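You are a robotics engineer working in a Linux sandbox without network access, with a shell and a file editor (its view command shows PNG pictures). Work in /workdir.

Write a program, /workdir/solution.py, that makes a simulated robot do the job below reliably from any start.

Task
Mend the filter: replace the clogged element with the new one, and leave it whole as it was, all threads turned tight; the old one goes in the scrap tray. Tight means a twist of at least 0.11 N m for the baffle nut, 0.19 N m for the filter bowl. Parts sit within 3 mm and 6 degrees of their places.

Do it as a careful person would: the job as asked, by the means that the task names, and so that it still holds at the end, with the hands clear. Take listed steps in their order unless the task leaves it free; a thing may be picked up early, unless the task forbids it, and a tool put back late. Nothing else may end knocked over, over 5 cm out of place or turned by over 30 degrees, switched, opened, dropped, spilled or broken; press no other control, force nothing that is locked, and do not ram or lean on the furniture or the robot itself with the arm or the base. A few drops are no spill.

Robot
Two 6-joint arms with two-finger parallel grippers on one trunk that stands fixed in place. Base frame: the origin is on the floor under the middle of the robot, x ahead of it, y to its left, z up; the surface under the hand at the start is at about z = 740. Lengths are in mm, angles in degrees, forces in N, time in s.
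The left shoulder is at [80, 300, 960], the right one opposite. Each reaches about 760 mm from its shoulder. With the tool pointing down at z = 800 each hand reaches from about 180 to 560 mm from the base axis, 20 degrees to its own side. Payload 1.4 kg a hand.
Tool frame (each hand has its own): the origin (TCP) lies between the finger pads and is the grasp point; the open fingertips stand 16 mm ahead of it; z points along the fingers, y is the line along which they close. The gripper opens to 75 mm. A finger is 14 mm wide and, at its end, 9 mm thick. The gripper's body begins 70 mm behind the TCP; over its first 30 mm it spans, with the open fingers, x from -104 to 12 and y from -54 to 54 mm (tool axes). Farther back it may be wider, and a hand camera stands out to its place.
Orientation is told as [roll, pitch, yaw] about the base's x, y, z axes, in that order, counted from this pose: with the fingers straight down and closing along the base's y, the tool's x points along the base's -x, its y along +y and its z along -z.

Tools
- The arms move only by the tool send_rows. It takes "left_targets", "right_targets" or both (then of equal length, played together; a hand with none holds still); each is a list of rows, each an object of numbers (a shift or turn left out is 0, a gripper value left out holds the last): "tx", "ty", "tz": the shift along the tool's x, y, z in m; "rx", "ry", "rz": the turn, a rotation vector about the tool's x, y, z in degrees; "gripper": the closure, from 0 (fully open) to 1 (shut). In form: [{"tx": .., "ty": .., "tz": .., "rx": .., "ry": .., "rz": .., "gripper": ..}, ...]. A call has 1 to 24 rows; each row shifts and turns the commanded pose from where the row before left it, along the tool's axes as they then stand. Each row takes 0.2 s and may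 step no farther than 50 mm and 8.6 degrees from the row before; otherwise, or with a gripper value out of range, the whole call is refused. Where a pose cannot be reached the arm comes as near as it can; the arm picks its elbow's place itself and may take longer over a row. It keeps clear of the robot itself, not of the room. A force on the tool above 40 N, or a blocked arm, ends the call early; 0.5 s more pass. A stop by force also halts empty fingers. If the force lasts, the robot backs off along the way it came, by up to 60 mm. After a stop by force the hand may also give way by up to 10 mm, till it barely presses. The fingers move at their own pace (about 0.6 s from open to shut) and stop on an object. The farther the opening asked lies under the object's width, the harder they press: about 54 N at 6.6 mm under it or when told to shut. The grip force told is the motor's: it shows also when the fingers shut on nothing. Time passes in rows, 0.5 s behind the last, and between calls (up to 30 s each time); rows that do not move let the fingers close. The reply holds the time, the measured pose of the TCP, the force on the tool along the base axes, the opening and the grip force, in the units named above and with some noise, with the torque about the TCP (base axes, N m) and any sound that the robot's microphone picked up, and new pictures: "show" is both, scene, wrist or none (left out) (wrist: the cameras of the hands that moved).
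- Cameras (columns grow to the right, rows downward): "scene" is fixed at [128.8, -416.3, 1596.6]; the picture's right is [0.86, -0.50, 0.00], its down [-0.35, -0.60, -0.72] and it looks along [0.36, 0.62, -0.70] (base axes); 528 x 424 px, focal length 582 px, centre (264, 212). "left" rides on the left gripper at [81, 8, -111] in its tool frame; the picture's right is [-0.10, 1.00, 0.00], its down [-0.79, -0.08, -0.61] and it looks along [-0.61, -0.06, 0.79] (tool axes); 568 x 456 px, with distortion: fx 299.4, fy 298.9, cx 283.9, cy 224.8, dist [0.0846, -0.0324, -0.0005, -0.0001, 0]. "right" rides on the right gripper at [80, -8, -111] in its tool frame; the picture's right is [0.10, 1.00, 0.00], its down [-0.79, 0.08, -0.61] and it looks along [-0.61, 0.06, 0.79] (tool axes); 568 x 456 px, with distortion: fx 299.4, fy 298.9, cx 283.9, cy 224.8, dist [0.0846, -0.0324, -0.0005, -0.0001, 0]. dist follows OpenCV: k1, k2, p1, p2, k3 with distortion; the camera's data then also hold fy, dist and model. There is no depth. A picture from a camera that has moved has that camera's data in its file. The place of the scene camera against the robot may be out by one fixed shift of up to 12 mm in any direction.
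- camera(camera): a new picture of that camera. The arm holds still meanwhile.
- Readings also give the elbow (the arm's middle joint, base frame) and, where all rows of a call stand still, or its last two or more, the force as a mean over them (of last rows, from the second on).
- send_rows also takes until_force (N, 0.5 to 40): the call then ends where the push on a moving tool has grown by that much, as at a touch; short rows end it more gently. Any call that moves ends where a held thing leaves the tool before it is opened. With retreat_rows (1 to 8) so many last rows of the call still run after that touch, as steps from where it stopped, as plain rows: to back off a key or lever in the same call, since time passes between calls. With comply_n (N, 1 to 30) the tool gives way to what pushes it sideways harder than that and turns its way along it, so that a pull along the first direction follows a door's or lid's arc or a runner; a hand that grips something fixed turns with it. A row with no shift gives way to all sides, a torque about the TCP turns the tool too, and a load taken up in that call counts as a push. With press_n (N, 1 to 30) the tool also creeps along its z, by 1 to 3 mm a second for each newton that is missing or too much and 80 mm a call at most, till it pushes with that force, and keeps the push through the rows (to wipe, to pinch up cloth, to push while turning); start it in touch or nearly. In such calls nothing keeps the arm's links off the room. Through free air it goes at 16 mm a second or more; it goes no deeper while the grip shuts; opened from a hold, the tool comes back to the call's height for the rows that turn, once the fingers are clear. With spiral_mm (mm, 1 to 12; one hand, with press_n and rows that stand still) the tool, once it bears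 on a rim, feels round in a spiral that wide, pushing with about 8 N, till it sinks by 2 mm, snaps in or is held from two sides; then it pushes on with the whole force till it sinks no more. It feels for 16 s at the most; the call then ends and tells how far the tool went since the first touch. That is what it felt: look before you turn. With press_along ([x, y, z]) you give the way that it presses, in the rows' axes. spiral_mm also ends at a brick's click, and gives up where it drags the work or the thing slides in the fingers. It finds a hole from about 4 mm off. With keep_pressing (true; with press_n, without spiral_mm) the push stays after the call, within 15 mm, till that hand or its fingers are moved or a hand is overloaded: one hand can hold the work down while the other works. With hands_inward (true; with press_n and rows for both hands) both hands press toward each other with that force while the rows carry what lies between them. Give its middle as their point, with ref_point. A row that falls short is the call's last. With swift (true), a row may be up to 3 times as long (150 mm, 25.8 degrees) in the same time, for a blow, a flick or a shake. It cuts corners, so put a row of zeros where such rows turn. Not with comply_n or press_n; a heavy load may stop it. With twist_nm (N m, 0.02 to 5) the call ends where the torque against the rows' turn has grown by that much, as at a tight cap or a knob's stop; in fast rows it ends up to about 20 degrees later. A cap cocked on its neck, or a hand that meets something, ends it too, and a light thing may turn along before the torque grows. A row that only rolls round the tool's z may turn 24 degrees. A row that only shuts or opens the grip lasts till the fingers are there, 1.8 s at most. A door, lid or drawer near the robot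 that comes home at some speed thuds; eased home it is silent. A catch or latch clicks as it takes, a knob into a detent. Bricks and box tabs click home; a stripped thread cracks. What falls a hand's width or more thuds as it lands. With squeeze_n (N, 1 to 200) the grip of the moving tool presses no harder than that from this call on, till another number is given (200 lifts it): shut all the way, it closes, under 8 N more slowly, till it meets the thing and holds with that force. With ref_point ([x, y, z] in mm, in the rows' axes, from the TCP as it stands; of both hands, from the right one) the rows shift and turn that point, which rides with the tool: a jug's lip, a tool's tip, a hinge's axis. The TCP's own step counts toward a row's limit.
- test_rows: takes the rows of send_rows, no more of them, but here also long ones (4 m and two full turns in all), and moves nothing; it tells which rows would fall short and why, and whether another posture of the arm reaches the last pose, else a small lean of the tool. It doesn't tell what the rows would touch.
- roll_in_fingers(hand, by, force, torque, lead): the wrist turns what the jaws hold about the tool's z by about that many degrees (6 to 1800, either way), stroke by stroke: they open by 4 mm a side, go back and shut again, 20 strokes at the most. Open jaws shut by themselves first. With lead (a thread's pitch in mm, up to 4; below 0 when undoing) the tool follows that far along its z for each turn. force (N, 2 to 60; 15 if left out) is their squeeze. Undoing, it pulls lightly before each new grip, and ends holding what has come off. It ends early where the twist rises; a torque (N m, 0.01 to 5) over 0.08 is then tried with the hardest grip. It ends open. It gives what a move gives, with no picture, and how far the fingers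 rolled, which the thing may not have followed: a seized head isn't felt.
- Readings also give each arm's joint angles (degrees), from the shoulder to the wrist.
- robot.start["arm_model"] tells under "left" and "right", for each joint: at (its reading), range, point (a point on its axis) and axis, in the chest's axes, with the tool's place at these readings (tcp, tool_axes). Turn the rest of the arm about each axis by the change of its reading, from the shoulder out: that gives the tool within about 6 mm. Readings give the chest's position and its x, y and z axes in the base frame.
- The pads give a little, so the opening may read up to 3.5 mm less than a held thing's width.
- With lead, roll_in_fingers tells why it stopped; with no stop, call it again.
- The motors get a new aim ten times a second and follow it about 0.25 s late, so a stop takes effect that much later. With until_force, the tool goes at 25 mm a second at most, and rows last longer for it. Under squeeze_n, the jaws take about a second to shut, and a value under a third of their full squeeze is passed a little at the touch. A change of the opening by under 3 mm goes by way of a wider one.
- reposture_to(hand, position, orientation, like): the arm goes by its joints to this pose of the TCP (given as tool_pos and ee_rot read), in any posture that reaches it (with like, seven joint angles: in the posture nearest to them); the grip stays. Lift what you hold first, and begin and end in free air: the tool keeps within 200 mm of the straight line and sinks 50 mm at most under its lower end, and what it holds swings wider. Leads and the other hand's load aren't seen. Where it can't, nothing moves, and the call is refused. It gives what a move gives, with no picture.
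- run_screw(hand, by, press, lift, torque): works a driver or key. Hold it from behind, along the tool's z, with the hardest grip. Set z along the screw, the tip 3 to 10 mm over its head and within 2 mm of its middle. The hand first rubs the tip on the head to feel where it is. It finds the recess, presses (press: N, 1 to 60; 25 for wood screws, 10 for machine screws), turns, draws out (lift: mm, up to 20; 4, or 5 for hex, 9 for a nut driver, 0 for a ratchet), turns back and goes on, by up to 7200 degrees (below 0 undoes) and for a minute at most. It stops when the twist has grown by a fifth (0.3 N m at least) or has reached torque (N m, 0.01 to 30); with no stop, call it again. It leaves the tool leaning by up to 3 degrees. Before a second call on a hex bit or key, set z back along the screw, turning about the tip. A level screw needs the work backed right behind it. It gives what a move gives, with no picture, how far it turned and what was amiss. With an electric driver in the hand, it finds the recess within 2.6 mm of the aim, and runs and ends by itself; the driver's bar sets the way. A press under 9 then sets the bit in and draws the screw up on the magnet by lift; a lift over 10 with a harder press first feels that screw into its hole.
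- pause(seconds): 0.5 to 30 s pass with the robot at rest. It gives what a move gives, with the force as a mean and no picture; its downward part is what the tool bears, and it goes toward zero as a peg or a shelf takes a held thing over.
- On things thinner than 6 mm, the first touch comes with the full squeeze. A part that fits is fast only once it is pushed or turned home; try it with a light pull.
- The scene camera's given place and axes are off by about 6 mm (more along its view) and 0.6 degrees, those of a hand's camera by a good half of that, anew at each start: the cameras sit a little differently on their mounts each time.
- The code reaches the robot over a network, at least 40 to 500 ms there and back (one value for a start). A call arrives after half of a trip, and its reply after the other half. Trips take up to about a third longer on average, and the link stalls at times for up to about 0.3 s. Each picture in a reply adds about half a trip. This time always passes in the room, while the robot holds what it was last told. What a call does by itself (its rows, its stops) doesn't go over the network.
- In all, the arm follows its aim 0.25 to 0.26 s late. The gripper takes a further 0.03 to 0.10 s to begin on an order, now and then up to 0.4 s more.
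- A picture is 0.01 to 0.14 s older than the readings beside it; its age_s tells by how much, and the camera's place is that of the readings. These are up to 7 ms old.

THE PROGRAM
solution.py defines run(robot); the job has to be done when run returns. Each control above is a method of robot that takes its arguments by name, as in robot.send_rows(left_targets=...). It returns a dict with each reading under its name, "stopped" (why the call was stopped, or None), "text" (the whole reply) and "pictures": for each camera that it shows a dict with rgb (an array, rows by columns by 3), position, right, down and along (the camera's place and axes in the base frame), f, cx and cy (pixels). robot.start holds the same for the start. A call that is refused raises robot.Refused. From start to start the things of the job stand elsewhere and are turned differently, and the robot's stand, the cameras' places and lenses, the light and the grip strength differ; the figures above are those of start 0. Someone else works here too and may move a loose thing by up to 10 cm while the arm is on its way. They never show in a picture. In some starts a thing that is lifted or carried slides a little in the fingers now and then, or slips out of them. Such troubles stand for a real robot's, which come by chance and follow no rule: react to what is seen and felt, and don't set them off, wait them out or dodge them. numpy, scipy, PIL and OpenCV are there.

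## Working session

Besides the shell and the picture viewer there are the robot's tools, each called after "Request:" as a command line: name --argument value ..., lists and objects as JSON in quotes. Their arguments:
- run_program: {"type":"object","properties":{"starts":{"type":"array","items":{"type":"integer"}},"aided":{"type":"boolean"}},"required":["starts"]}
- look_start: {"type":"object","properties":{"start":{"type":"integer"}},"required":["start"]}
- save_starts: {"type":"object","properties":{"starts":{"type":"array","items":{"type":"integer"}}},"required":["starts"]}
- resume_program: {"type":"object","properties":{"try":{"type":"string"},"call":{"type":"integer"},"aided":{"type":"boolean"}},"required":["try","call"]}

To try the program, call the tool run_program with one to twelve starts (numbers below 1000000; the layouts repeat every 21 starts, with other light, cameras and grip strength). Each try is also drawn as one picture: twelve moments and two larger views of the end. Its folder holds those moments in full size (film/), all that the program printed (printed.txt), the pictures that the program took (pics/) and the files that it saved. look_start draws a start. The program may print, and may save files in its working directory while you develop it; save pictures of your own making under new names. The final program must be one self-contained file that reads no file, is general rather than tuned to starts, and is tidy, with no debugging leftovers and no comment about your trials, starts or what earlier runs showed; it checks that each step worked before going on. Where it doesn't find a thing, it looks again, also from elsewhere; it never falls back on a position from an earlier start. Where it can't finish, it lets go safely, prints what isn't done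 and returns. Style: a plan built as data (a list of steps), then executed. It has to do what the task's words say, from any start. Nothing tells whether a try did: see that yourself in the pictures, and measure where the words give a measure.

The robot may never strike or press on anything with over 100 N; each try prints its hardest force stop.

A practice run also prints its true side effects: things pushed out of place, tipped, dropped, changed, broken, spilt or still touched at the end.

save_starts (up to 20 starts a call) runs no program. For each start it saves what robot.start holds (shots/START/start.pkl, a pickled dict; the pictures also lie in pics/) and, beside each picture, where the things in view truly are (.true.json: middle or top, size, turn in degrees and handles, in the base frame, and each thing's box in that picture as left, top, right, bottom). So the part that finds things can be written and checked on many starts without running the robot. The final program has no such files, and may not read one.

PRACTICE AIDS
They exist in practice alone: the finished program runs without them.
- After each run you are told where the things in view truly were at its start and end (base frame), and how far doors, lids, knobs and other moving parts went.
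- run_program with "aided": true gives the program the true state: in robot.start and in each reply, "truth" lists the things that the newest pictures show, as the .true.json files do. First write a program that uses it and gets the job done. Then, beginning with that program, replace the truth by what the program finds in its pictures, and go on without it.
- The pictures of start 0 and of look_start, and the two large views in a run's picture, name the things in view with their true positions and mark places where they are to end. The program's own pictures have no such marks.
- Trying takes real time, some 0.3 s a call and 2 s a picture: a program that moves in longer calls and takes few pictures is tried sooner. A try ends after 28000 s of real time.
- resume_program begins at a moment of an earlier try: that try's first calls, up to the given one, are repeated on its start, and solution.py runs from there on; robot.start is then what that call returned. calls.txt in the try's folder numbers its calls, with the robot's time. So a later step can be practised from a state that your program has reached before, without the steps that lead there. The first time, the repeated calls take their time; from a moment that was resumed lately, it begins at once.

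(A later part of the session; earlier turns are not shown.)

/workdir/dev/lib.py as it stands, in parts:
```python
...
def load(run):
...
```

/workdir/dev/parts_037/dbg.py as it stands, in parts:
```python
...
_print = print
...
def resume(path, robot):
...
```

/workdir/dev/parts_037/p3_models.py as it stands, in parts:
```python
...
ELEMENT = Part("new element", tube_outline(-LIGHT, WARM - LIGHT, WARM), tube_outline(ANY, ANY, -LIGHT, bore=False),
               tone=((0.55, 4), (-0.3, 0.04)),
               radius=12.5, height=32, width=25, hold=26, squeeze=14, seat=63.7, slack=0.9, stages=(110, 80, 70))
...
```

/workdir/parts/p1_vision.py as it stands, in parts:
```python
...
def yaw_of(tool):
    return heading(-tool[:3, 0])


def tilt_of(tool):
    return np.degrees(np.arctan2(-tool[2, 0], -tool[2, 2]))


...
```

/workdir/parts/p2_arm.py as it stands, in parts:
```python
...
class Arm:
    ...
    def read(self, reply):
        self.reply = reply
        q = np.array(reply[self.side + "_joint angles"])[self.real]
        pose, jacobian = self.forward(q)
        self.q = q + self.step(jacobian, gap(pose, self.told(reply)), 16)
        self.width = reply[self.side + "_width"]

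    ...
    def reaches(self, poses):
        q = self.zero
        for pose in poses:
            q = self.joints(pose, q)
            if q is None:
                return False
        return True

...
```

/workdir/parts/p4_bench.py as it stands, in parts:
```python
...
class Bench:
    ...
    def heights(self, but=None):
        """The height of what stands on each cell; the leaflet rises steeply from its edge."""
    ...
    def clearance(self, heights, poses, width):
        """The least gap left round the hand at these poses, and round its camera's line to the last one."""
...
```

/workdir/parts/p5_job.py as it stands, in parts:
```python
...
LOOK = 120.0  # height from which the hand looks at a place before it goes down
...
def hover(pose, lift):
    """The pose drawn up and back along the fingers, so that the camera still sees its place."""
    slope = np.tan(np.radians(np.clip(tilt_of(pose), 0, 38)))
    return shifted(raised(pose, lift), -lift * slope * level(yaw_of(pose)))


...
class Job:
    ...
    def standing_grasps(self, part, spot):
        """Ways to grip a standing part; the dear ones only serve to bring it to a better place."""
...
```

```bash
cd /workdir; for r in 034_start39 034_start37; do grep -A22 "4_fetch t" runs/$r/debug.txt | grep "found\|best_pose\|Trouble" ; grep "truly" runs/$r/*.txt | head -1 | cut -c1-100; done; cat > dev/o5.py <<'EOF'
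exec(open('/workdir/dev/lib.py').read())
new=hand_balls
for r in ('034_start39','034_start37'):
    job=resume(r+'/cp_4_fetch.pkl',None);b=job.bench;spot=b.spots[ELEMENT];H=b.heights(ELEMENT);_print(r,spot,[t['centre'] for t in load(r)['shots'][3]['truth'] if t['name']=='element' and 'centre' in t])
    for cost,arm,g in job.standing_grasps(ELEMENT,spot):
        if cost>50: continue
        poses=[hover(g,l) for l in (LOOK,45,0)];R=[]
        for drop in ([],[8,9],[17],[8,9,17]):
            hand_balls=lambda w:np.delete(new(w),drop,0);R.append(round(b.clearance(H,poses,54)))
        if R[-1]>0: _print('  ',arm.side,round(tilt_of(g)),round(yaw_of(g)),R,arm.reaches(poses))
    hand_balls=new
EOF
OMP_NUM_THREADS=1 python3 dev/o5.py
```

```text
    found new element at [ 469.92 -121.81  739.31] axis [0. 0. 1.]
    best_pose right merit 65.6 at [ 470.4  -122.91  765.31] yaw -66 tilt -12
    found new element at [ 502.25 -107.06  739.8 ] axis [0. 0. 1.]
    best_pose right merit -0.7 at [ 501.91 -110.04  765.8 ] yaw 84 tilt 30
034_start39 [ 469.58 -121.43  740.05] [[470.0, -116.0, 756.0]]
034_start37 [ 500.31 -108.82  741.5 ] [[509.0, -100.0, 756.0]]
   left 20 -118 [1, 1, 1, 1] False
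   left 20 -103 [5, 5, 5, 5] False
   left 20 -88 [6, 6, 6, 6] False
   left 20 -73 [11, 11, 11, 11] False
   left 20 -13 [1, 1, 1, 1] False
   left 20 2 [7, 7, 7, 7] False
   left 20 17 [4, 4, 4, 4] False
   right 30 -7 [1, 1, 1, 1] True
   right 30 68 [4, 4, 4, 4] True
   right 30 83 [8, 10, 8, 10] True
   right 20 -67 [5, 5, 5, 5] False
   right 20 -7 [4, 4, 4, 4] True
   right 20 8 [6, 6, 6, 6] True
   right 20 23 [2, 2, 2, 2] True
   right 20 83 [4, 4, 4, 4] True
   right 20 98 [-2, 4, -2, 4] True
   right 20 113 [-1, 1, -1, 1] False
   right 38 68 [6, 6, 6, 6] True
   right 38 83 [1, 1, 1, 1] True
```

```bash
cd /workdir; python3 dev/final.py; cp solution.py dev/final_040.py; cp -r parts dev/parts_040
```

```text
unused: []
undefined: []
long lines: [] total 1660
```

Request:
run_program --starts '[117,118,119,120,121,122,123,124,125,126,127,128]'

```text
start 117: the program ran to its end; ended at 1301 s after 441 calls; force stops 0; side effects: none; picture: runs/040_start117/film.png
truly, at the start (base frame, mm): element middle [337.0, -112.0, 756.0], turned -57.0 degrees; baffle nut middle [437.0, -55.0, 842.0], turned -135.0 degrees; filter bowl middle [437.0, -55.0, 844.0], turned -135.0 degrees; clogged element middle [437.0, -55.0, 820.0], turned -135.0 degrees; scrap tray top [600.0, 65.0, 744.0], turned -135.0 degrees; leaflet middle [574.0, -286.0, 873.0], turned -120.0 degrees; scrap tray middle [600.0, 65.0, 757.0], turned -135.0 degrees
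truly, at the end (base frame, mm): element middle [437.0, -55.0, 820.0], turned -1.0 degrees; baffle nut middle [437.0, -55.0, 842.0], turned -154.0 degrees; filter bowl middle [437.0, -55.0, 844.0], turned -112.0 degrees; clogged element middle [603.0, 69.0, 760.0], turned -145.0 degrees; scrap tray top [600.0, 65.0, 744.0], turned -135.0 degrees; leaflet middle [574.0, -286.0, 873.0], turned -120.0 degrees
Trouble at 'screw the baffle nut on': the baffle nut has been moved.
The filter is mended.

start 118: the program ran to its end; ended at 1174 s after 411 calls; force stops 0; side effects: none; picture: runs/040_start118/film.png
truly, at the start (base frame, mm): element middle [451.0, -237.0, 756.0], turned 166.0 degrees; baffle nut middle [498.0, 20.0, 842.0], turned -90.0 degrees; filter bowl middle [498.0, 20.0, 844.0], turned -90.0 degrees; clogged element middle [498.0, 20.0, 820.0], turned -90.0 degrees; scrap tray top [528.0, 220.0, 744.0], turned -90.0 degrees; scrap tray middle [528.0, 220.0, 757.0], turned -90.0 degrees; feed cylinder middle [498.0, -633.0, 754.0], turned -90.0 degrees; light sensor middle [652.0, -590.0, 761.0], turned -90.0 degrees
truly, at the end (base frame, mm): element middle [497.0, 20.0, 820.0], turned 168.0 degrees; baffle nut middle [498.0, 20.0, 842.0], turned -114.0 degrees; filter bowl middle [498.0, 20.0, 844.0], turned -58.0 degrees; clogged element middle [531.0, 226.0, 760.0], turned -97.0 degrees; scrap tray top [528.0, 220.0, 744.0], turned -90.0 degrees; scrap tray middle [528.0, 220.0, 757.0], turned -90.0 degrees
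The filter is mended.

start 119: the program ran to its end; ended at 1128 s after 408 calls; force stops 0; side effects: none; picture: runs/040_start119/film.png
truly, at the start (base frame, mm): baffle nut middle [498.0, 20.0, 842.0], turned -90.0 degrees; filter bowl middle [498.0, 20.0, 844.0], turned -90.0 degrees; clogged element middle [498.0, 20.0, 820.0], turned -90.0 degrees; scrap tray top [528.0, 220.0, 744.0], turned -90.0 degrees; scrap tray middle [528.0, 220.0, 757.0], turned -90.0 degrees; light sensor middle [652.0, -590.0, 761.0], turned -90.0 degrees
truly, at the end (base frame, mm): element middle [497.0, 20.0, 820.0], turned 23.0 degrees; baffle nut middle [498.0, 20.0, 842.0], turned -114.0 degrees; filter bowl middle [498.0, 20.0, 844.0], turned -84.0 degrees; clogged element middle [530.0, 223.0, 760.0], turned -97.0 degrees; scrap tray top [528.0, 220.0, 744.0], turned -90.0 degrees; scrap tray middle [528.0, 220.0, 757.0], turned -90.0 degrees
Trouble at 'screw the bowl on': the bowl has been moved.
The filter is mended.

start 120: the program ran to its end; ended at 1170 s after 415 calls; force stops 0; side effects: none; picture: runs/040_start120/film.png
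truly, at the start (base frame, mm): element middle [321.0, -110.0, 756.0], turned -51.0 degrees; baffle nut middle [437.0, -55.0, 842.0], turned -135.0 degrees; filter bowl middle [437.0, -55.0, 844.0], turned -135.0 degrees; clogged element middle [437.0, -55.0, 820.0], turned -135.0 degrees; scrap tray top [600.0, 65.0, 744.0], turned -135.0 degrees; leaflet middle [676.0, -250.0, 873.0], turned -145.0 degrees; scrap tray middle [600.0, 65.0, 757.0], turned -135.0 degrees
truly, at the end (base frame, mm): element middle [437.0, -56.0, 820.0], turned -10.0 degrees; baffle nut middle [437.0, -55.0, 842.0], turned -171.0 degrees; filter bowl middle [437.0, -55.0, 844.0], turned -105.0 degrees; clogged element middle [603.0, 67.0, 760.0], turned -146.0 degrees; scrap tray top [600.0, 65.0, 744.0], turned -135.0 degrees
The filter is mended.

start 121: the program ran to its end; ended at 1078 s after 411 calls; force stops 0; side effects: none; picture: runs/040_start121/film.png
truly, at the start (base frame, mm): element middle [509.0, -100.0, 756.0], turned 113.0 degrees; baffle nut middle [437.0, -55.0, 842.0], turned -135.0 degrees; filter bowl middle [437.0, -55.0, 844.0], turned -135.0 degrees; clogged element middle [437.0, -55.0, 820.0], turned -135.0 degrees; scrap tray top [600.0, 65.0, 744.0], turned -135.0 degrees; leaflet middle [669.0, -290.0, 873.0], turned -138.0 degrees; scrap tray middle [600.0, 65.0, 757.0], turned -135.0 degrees
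truly, at the end (base frame, mm): element middle [437.0, -56.0, 820.0], turned 37.0 degrees; baffle nut middle [437.0, -55.0, 842.0], turned -163.0 degrees; filter bowl middle [437.0, -55.0, 844.0], turned -113.0 degrees; clogged element middle [605.0, 67.0, 760.0], turned -146.0 degrees; scrap tray top [600.0, 65.0, 744.0], turned -135.0 degrees
The filter is mended.

start 122: the program ran to its end; ended at 1166 s after 498 calls; force stops 0; side effects: none; picture: runs/040_start122/film.png
truly, at the start (base frame, mm): element middle [401.0, 47.0, 756.0], turned -3.0 degrees; baffle nut middle [498.0, 70.0, 842.0], turned -90.0 degrees; filter bowl middle [498.0, 70.0, 844.0], turned -90.0 degrees; clogged element middle [498.0, 70.0, 820.0], turned -90.0 degrees; scrap tray top [528.0, 270.0, 744.0], turned -90.0 degrees; scrap tray middle [528.0, 270.0, 757.0], turned -90.0 degrees; feed cylinder middle [498.0, -583.0, 754.0], turned -90.0 degrees; light sensor middle [652.0, -605.0, 761.0], turned -90.0 degrees; leaflet middle [777.0, 83.0, 873.0], turned -87.0 degrees
truly, at the end (base frame, mm): element middle [498.0, 70.0, 820.0], turned 14.0 degrees; baffle nut middle [498.0, 70.0, 842.0], turned -124.0 degrees; filter bowl middle [498.0, 70.0, 844.0], turned -64.0 degrees; clogged element middle [532.0, 262.0, 760.0], turned -97.0 degrees; scrap tray top [528.0, 270.0, 744.0], turned -90.0 degrees; scrap tray middle [528.0, 270.0, 757.0], turned -90.0 degrees; feed cylinder middle [498.0, -583.0, 754.0], turned -90.0 degrees
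Trouble at 'screw the bowl on': the bowl doesn't go into its place.
The filter is mended.

start 123: the program ran to its end; ended at 1225 s after 454 calls; force stops 0; side effects: none; picture: runs/040_start123/film.png
truly, at the start (base frame, mm): element middle [470.0, -116.0, 756.0], turned 8.0 degrees; baffle nut middle [437.0, -55.0, 842.0], turned -135.0 degrees; filter bowl middle [437.0, -55.0, 844.0], turned -135.0 degrees; scrap tray top [600.0, 65.0, 744.0], turned -135.0 degrees; leaflet middle [563.0, -318.0, 873.0], turned -134.0 degrees; scrap tray middle [600.0, 65.0, 757.0], turned -135.0 degrees
truly, at the end (base frame, mm): element middle [436.0, -55.0, 820.0], turned 127.0 degrees; baffle nut middle [437.0, -55.0, 842.0], turned -166.0 degrees; filter bowl middle [437.0, -55.0, 844.0], turned -108.0 degrees; clogged element middle [607.0, 72.0, 760.0], turned -145.0 degrees; scrap tray top [600.0, 65.0, 744.0], turned -135.0 degrees; leaflet middle [563.0, -318.0, 873.0], turned -134.0 degrees
The filter is mended.

start 124: the program ran to its end; ended at 1040 s after 416 calls; force stops 0; side effects: none; picture: runs/040_start124/film.png
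truly, at the start (base frame, mm): element middle [402.0, 29.0, 756.0], turned 141.0 degrees; baffle nut middle [437.0, -55.0, 842.0], turned -135.0 degrees; filter bowl middle [437.0, -55.0, 844.0], turned -135.0 degrees; scrap tray top [600.0, 65.0, 744.0], turned -135.0 degrees; leaflet middle [640.0, -325.0, 873.0], turned -141.0 degrees; scrap tray middle [600.0, 65.0, 757.0], turned -135.0 degrees; light sensor middle [115.0, -595.0, 761.0], turned -135.0 degrees
truly, at the end (base frame, mm): element middle [436.0, -55.0, 820.0], turned 149.0 degrees; baffle nut middle [437.0, -55.0, 842.0], turned -153.0 degrees; filter bowl middle [437.0, -55.0, 844.0], turned -115.0 degrees; clogged element middle [604.0, 58.0, 760.0], turned -86.0 degrees; scrap tray top [600.0, 65.0, 744.0], turned -135.0 degrees; light sensor middle [115.0, -595.0, 761.0], turned -135.0 degrees; feed cylinder middle [-24.0, -517.0, 754.0], turned -135.0 degrees; light sensor middle [69.0, -641.0, 761.0], turned -135.0 degrees; leaflet middle [640.0, -325.0, 873.0], turned -141.0 degrees
The filter is mended.

start 125: the program ran to its end; ended at 1070 s after 450 calls; force stops 0; side effects: none; picture: runs/040_start125/film.png
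truly, at the start (base frame, mm): element middle [494.0, -188.0, 756.0], turned 7.0 degrees; baffle nut middle [498.0, 20.0, 842.0], turned -90.0 degrees; filter bowl middle [498.0, 20.0, 844.0], turned -90.0 degrees; clogged element middle [498.0, 20.0, 820.0], turned -90.0 degrees; scrap tray top [528.0, 220.0, 744.0], turned -90.0 degrees; scrap tray middle [528.0, 220.0, 757.0], turned -90.0 degrees; feed cylinder middle [498.0, -633.0, 754.0], turned -90.0 degrees; light sensor middle [652.0, -590.0, 761.0], turned -90.0 degrees; leaflet middle [796.0, -105.0, 873.0], turned -75.0 degrees; light sensor middle [652.0, -655.0, 761.0], turned -90.0 degrees
truly, at the end (base frame, mm): element middle [498.0, 21.0, 820.0], turned 3.0 degrees; baffle nut middle [498.0, 20.0, 842.0], turned -118.0 degrees; filter bowl middle [498.0, 20.0, 844.0], turned -3.0 degrees; clogged element middle [535.0, 224.0, 760.0], turned -87.0 degrees; scrap tray top [528.0, 220.0, 744.0], turned -90.0 degrees; scrap tray middle [528.0, 220.0, 757.0], turned -90.0 degrees; feed cylinder middle [498.0, -633.0, 754.0], turned -90.0 degrees
Trouble at 'unscrew the bowl': the left arm stopped: stopped in row 7 (left hand): the arm was blocked; the commanded pose is now the measured one.
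Trouble at 'screw the baffle nut on': the baffle nut has been moved.
The filter is mended.

start 126: the program ran to its end; ended at 998 s after 397 calls; force stops 0; side effects: none; picture: runs/040_start126/film.png
truly, at the start (base frame, mm): element middle [517.0, 20.0, 756.0], turned -23.0 degrees; baffle nut middle [498.0, 120.0, 842.0], turned -90.0 degrees; filter bowl middle [498.0, 120.0, 844.0], turned -90.0 degrees; clogged element middle [498.0, 120.0, 820.0], turned -90.0 degrees; scrap tray top [528.0, 320.0, 744.0], turned -90.0 degrees; scrap tray middle [528.0, 320.0, 757.0], turned -90.0 degrees; feed cylinder middle [498.0, -533.0, 754.0], turned -90.0 degrees; leaflet middle [718.0, 111.0, 873.0], turned -91.0 degrees; light sensor middle [652.0, -555.0, 761.0], turned -90.0 degrees; pusher middle [588.0, -597.0, 752.0], turned -90.0 degrees
truly, at the end (base frame, mm): element middle [498.0, 120.0, 820.0], turned 18.0 degrees; baffle nut middle [498.0, 120.0, 842.0], turned -129.0 degrees; filter bowl middle [498.0, 120.0, 844.0], turned -62.0 degrees; clogged element middle [528.0, 319.0, 760.0], turned -116.0 degrees; scrap tray top [528.0, 320.0, 744.0], turned -90.0 degrees; scrap tray middle [528.0, 320.0, 757.0], turned -90.0 degrees; feed cylinder middle [498.0, -533.0, 754.0], turned -90.0 degrees
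The filter is mended.

start 127: the program ran to its end; ended at 1022 s after 420 calls; force stops 0; side effects: none; picture: runs/040_start127/film.png
truly, at the start (base frame, mm): element middle [461.0, 63.0, 756.0], turned -168.0 degrees; baffle nut middle [437.0, -55.0, 842.0], turned -135.0 degrees; filter bowl middle [437.0, -55.0, 844.0], turned -135.0 degrees; clogged element middle [437.0, -55.0, 820.0], turned -135.0 degrees; scrap tray top [600.0, 65.0, 744.0], turned -135.0 degrees; leaflet middle [625.0, -158.0, 873.0], turned -133.0 degrees; scrap tray middle [600.0, 65.0, 757.0], turned -135.0 degrees
truly, at the end (base frame, mm): element middle [437.0, -55.0, 820.0], turned -167.0 degrees; baffle nut middle [437.0, -55.0, 842.0], turned 173.0 degrees; filter bowl middle [437.0, -55.0, 844.0], turned -117.0 degrees; clogged element middle [602.0, 61.0, 760.0], turned -101.0 degrees; scrap tray top [600.0, 65.0, 744.0], turned -135.0 degrees
The filter is mended.

start 128: the program ran to its end; ended at 1061 s after 399 calls; force stops 0; side effects: none; picture: runs/040_start128/film.png
truly, at the start (base frame, mm): element middle [556.0, -30.0, 756.0], turned -156.0 degrees; baffle nut middle [498.0, 120.0, 842.0], turned -90.0 degrees; filter bowl middle [498.0, 120.0, 844.0], turned -90.0 degrees; clogged element middle [498.0, 120.0, 820.0], turned -90.0 degrees; scrap tray top [528.0, 320.0, 744.0], turned -90.0 degrees; scrap tray middle [528.0, 320.0, 757.0], turned -90.0 degrees; feed cylinder middle [498.0, -533.0, 754.0], turned -90.0 degrees; light sensor middle [652.0, -555.0, 761.0], turned -90.0 degrees; pusher middle [588.0, -597.0, 752.0], turned -90.0 degrees
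truly, at the end (base frame, mm): element middle [497.0, 120.0, 820.0], turned -125.0 degrees; baffle nut middle [498.0, 120.0, 842.0], turned -115.0 degrees; filter bowl middle [498.0, 120.0, 844.0], turned -64.0 degrees; clogged element middle [532.0, 323.0, 760.0], turned -112.0 degrees; scrap tray top [528.0, 320.0, 744.0], turned -90.0 degrees; scrap tray middle [528.0, 320.0, 757.0], turned -90.0 degrees; feed cylinder middle [498.0, -533.0, 754.0], turned -90.0 degrees
The filter is mended.
```

```bash
cd /workdir; grep -n "pause" runs/040_start125/calls.txt runs/040_start122/calls.txt; sed -n 14,75p runs/040_start125/calls.txt | tr '\n' ';' | cut -c1-2500; ls runs/040_start125/pics | grep png | head -40 | tr '\n' ' '
```

```text
runs/040_start125/calls.txt:68:68 172.9 s pause
runs/040_start125/calls.txt:257:257 589.5 s pause
runs/040_start122/calls.txt:426:426 996.5 s pause
14 21.2 s camera;15 26.0 s send_rows;16 29.0 s send_rows;17 29.1 s camera;18 33.7 s send_rows;19 38.4 s send_rows;20 39.1 s reposture_to;21 39.2 s camera;22 41.9 s send_rows;23 41.9 s camera;24 44.0 s send_rows;25 44.1 s camera;26 47.4 s send_rows;27 48.1 s reposture_to;28 48.2 s camera;29 49.5 s send_rows;30 50.5 s send_rows;31 56.6 s send_rows;32 61.9 s send_rows;33 68.0 s send_rows;34 73.4 s send_rows;35 79.4 s send_rows;36 84.8 s send_rows;37 91.0 s send_rows;38 96.3 s send_rows;39 97.1 s reposture_to;40 97.2 s camera;41 98.5 s send_rows;42 99.5 s send_rows;43 105.6 s send_rows;44 110.9 s send_rows;45 117.0 s send_rows;46 122.3 s send_rows;47 128.6 s send_rows;48 130.0 s send_rows;49 131.4 s send_rows;50 132.4 s send_rows;51 137.9 s send_rows;52 143.9 s send_rows;53 145.3 s send_rows;54 146.7 s send_rows;55 147.7 s send_rows;56 152.9 s send_rows;57 153.7 s reposture_to;58 153.8 s camera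;59 155.0 s send_rows;60 155.9 s send_rows;61 162.1 s send_rows;62 163.4 s send_rows;63 165.3 s send_rows;64 168.4 s send_rows;65 168.4 s camera;66 169.5 s test_rows;67 171.4 s send_rows;68 172.9 s pause;69 173.7 s reposture_to;70 173.8 s camera;71 175.4 s send_rows;72 176.8 s send_rows;73 177.7 s send_rows;74 179.1 s send_rows;75 180.3 s send_rows;
000_left.png 000_right.png 000_scene.png 005_left.png 010_right.png 012_left.png 015_left.png 017_left.png 021_right.png 027_left.png 029_left.png 031_left.png 035_left.png 055_left.png 079_left.png 087_left.png 093_left.png 102_left.png 104_left.png 106_left.png 109_left.png 118_left.png 121_left.png 123_left.png 129_left.png 132_left.png 134_left.png 137_left.png 140_left.png 155_left.png 169_left.png 183_left.png 210_left.png 217_left.png 220_left.png 222_left.png 228_left.png 231_left.png 233_left.png 235_left.png 
```

View /workdir/runs/040_start125/film.png

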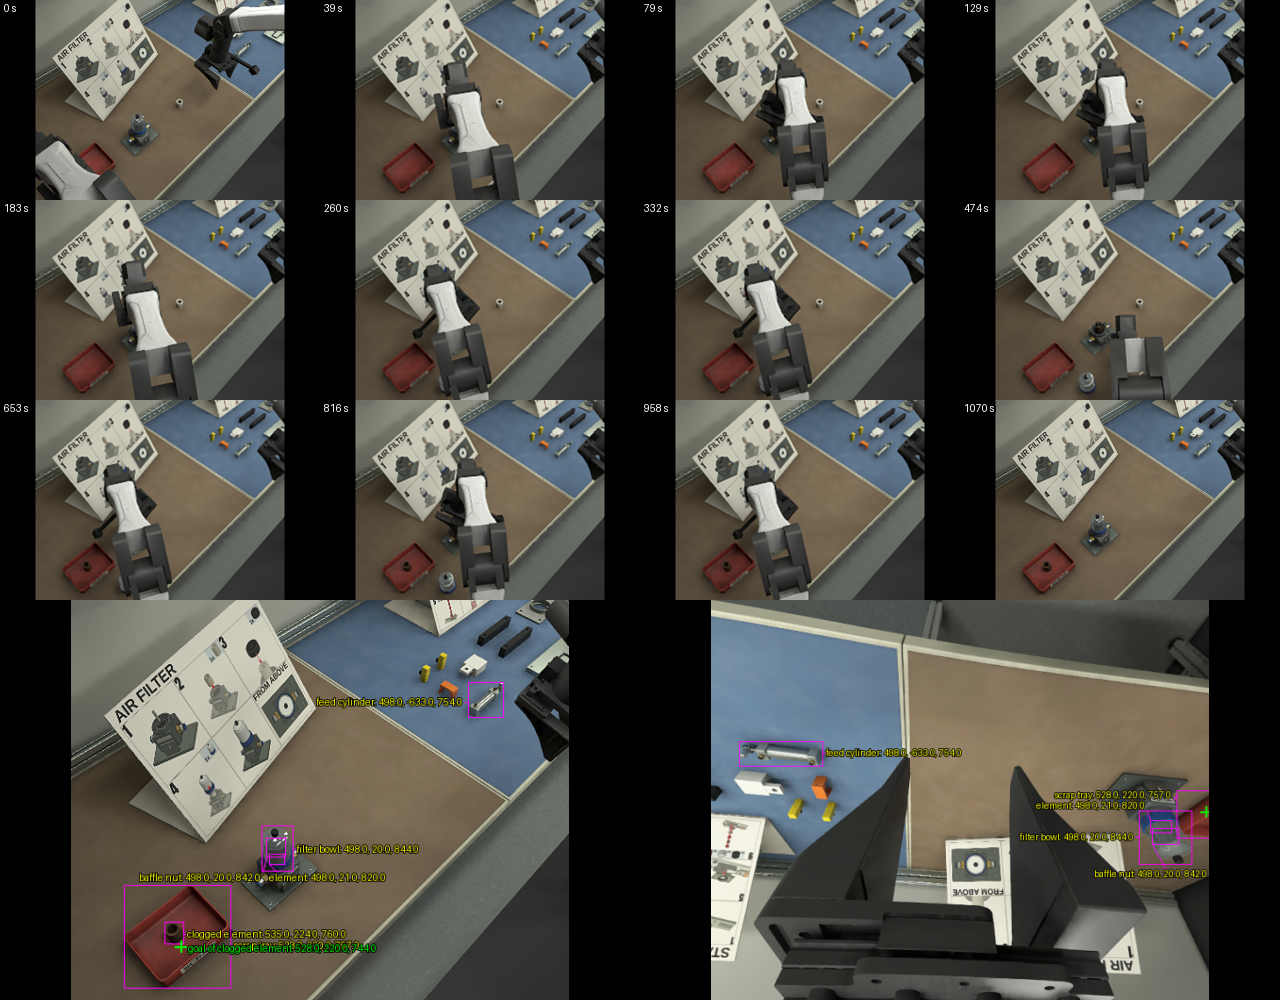

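```bash
cd /workdir && cmp solution.py dev/final_040.py && echo same && ls && ls -d tries/* 2>/dev/null | tail -20; wc -l parts/*.py
```

```text
same
__pycache__
dev
parts
pics
runs
shots
solution.py
start0
  124 parts/dbg.py
  344 parts/p1_vision.py
  343 parts/p2_arm.py
  155 parts/p3_models.py
  194 parts/p4_bench.py
  591 parts/p5_job.py
   49 parts/p6_plan.py
 1800 total
```

```bash
cd /workdir && cat dev/pp.py; cat dev/ed.py; cat dev/final.py; cat dev/mk.sh
```

```text
import sys,glob,cv2,numpy as np,json
run,a,b=sys.argv[1],int(sys.argv[2]),int(sys.argv[3]);n=int(sys.argv[4]) if len(sys.argv)>4 else 4
ims=[]
for f in sorted(glob.glob(f'/workdir/runs/{run}/pics/*.png')):
    k=int(f.split('/')[-1].split('_')[0])
    if a<=k<=b and 'scene' not in f:
        im=cv2.imread(f);im=(255*(im/255)**.7).astype(np.uint8);im=cv2.resize(im,None,fx=.62,fy=.62,interpolation=cv2.INTER_AREA)
        cv2.putText(im,f.split('/')[-1][:-4]+' '+str(np.round(json.load(open(f[:-3]+'json'))['position'])),(3,14),0,.45,(0,255,255),1);ims.append(im)
ims+=[np.zeros_like(ims[0])]*(-len(ims)%n)
cv2.imwrite('/workdir/dev/z.png',np.vstack([np.hstack(ims[i:i+n]) for i in range(0,len(ims),n)]))
P1,P2,P3,P4,P5,P6=['/workdir/parts/'+n for n in ('p1_vision.py','p2_arm.py','p3_models.py','p4_bench.py','p5_job.py','p6_plan.py')]
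def sub(path, old, new, count=1):
    s=open(path).read(); assert s.count(old)==count, (path, s.count(old), old); open(path,'w').write(s.replace(old,new))
"""Builds the clean solution.py from parts/ (practice hooks taken out)."""
import glob, re, ast, builtins
text = "".join(open(f).read() for f in sorted(glob.glob("/workdir/parts/p[1-6]*.py")))
lines = [l for l in text.split("\n") if not re.match(r"\s*(note(_\w+)?\(.*\)|self\.debug = .*)$", l)]
text = "\n".join(lines)
assert "note" not in text.replace("Notes", "") and "debug" not in text and "truth" not in text
tree = ast.parse(text)
open("/workdir/solution.py", "w").write(text)
names = {n.id for n in ast.walk(tree) if isinstance(n, ast.Name) and isinstance(n.ctx, ast.Load)}
attrs = {n.attr for n in ast.walk(tree) if isinstance(n, ast.Attribute) and isinstance(n.ctx, ast.Load)}
defs = {n.name for n in ast.walk(tree) if isinstance(n, (ast.FunctionDef, ast.ClassDef))}
stores = {n.id for n in ast.walk(tree) if isinstance(n, ast.Name) and isinstance(n.ctx, ast.Store)}
stores |= {n.attr for n in ast.walk(tree) if isinstance(n, ast.Attribute) and isinstance(n.ctx, ast.Store)}
imports = {a.asname or a.name for n in ast.walk(tree) if isinstance(n, (ast.Import, ast.ImportFrom)) for a in n.names}
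args = {n.arg for n in ast.walk(tree) if isinstance(n, ast.arg)} | {n.name for n in ast.walk(tree) if isinstance(n, ast.ExceptHandler)}
print("unused:", sorted((defs | stores | imports) - names - attrs - {"run", "__init__", "_"}))
print("undefined:", sorted(names - defs - stores - imports - args - set(dir(builtins))))
print("long lines:", [i + 1 for i, l in enumerate(lines) if len(l) > 120], "total", len(lines))
cd /workdir; cat parts/p[1-6]*.py parts/dbg.py "$@" > solution.py; python3 -m py_compile solution.py
```

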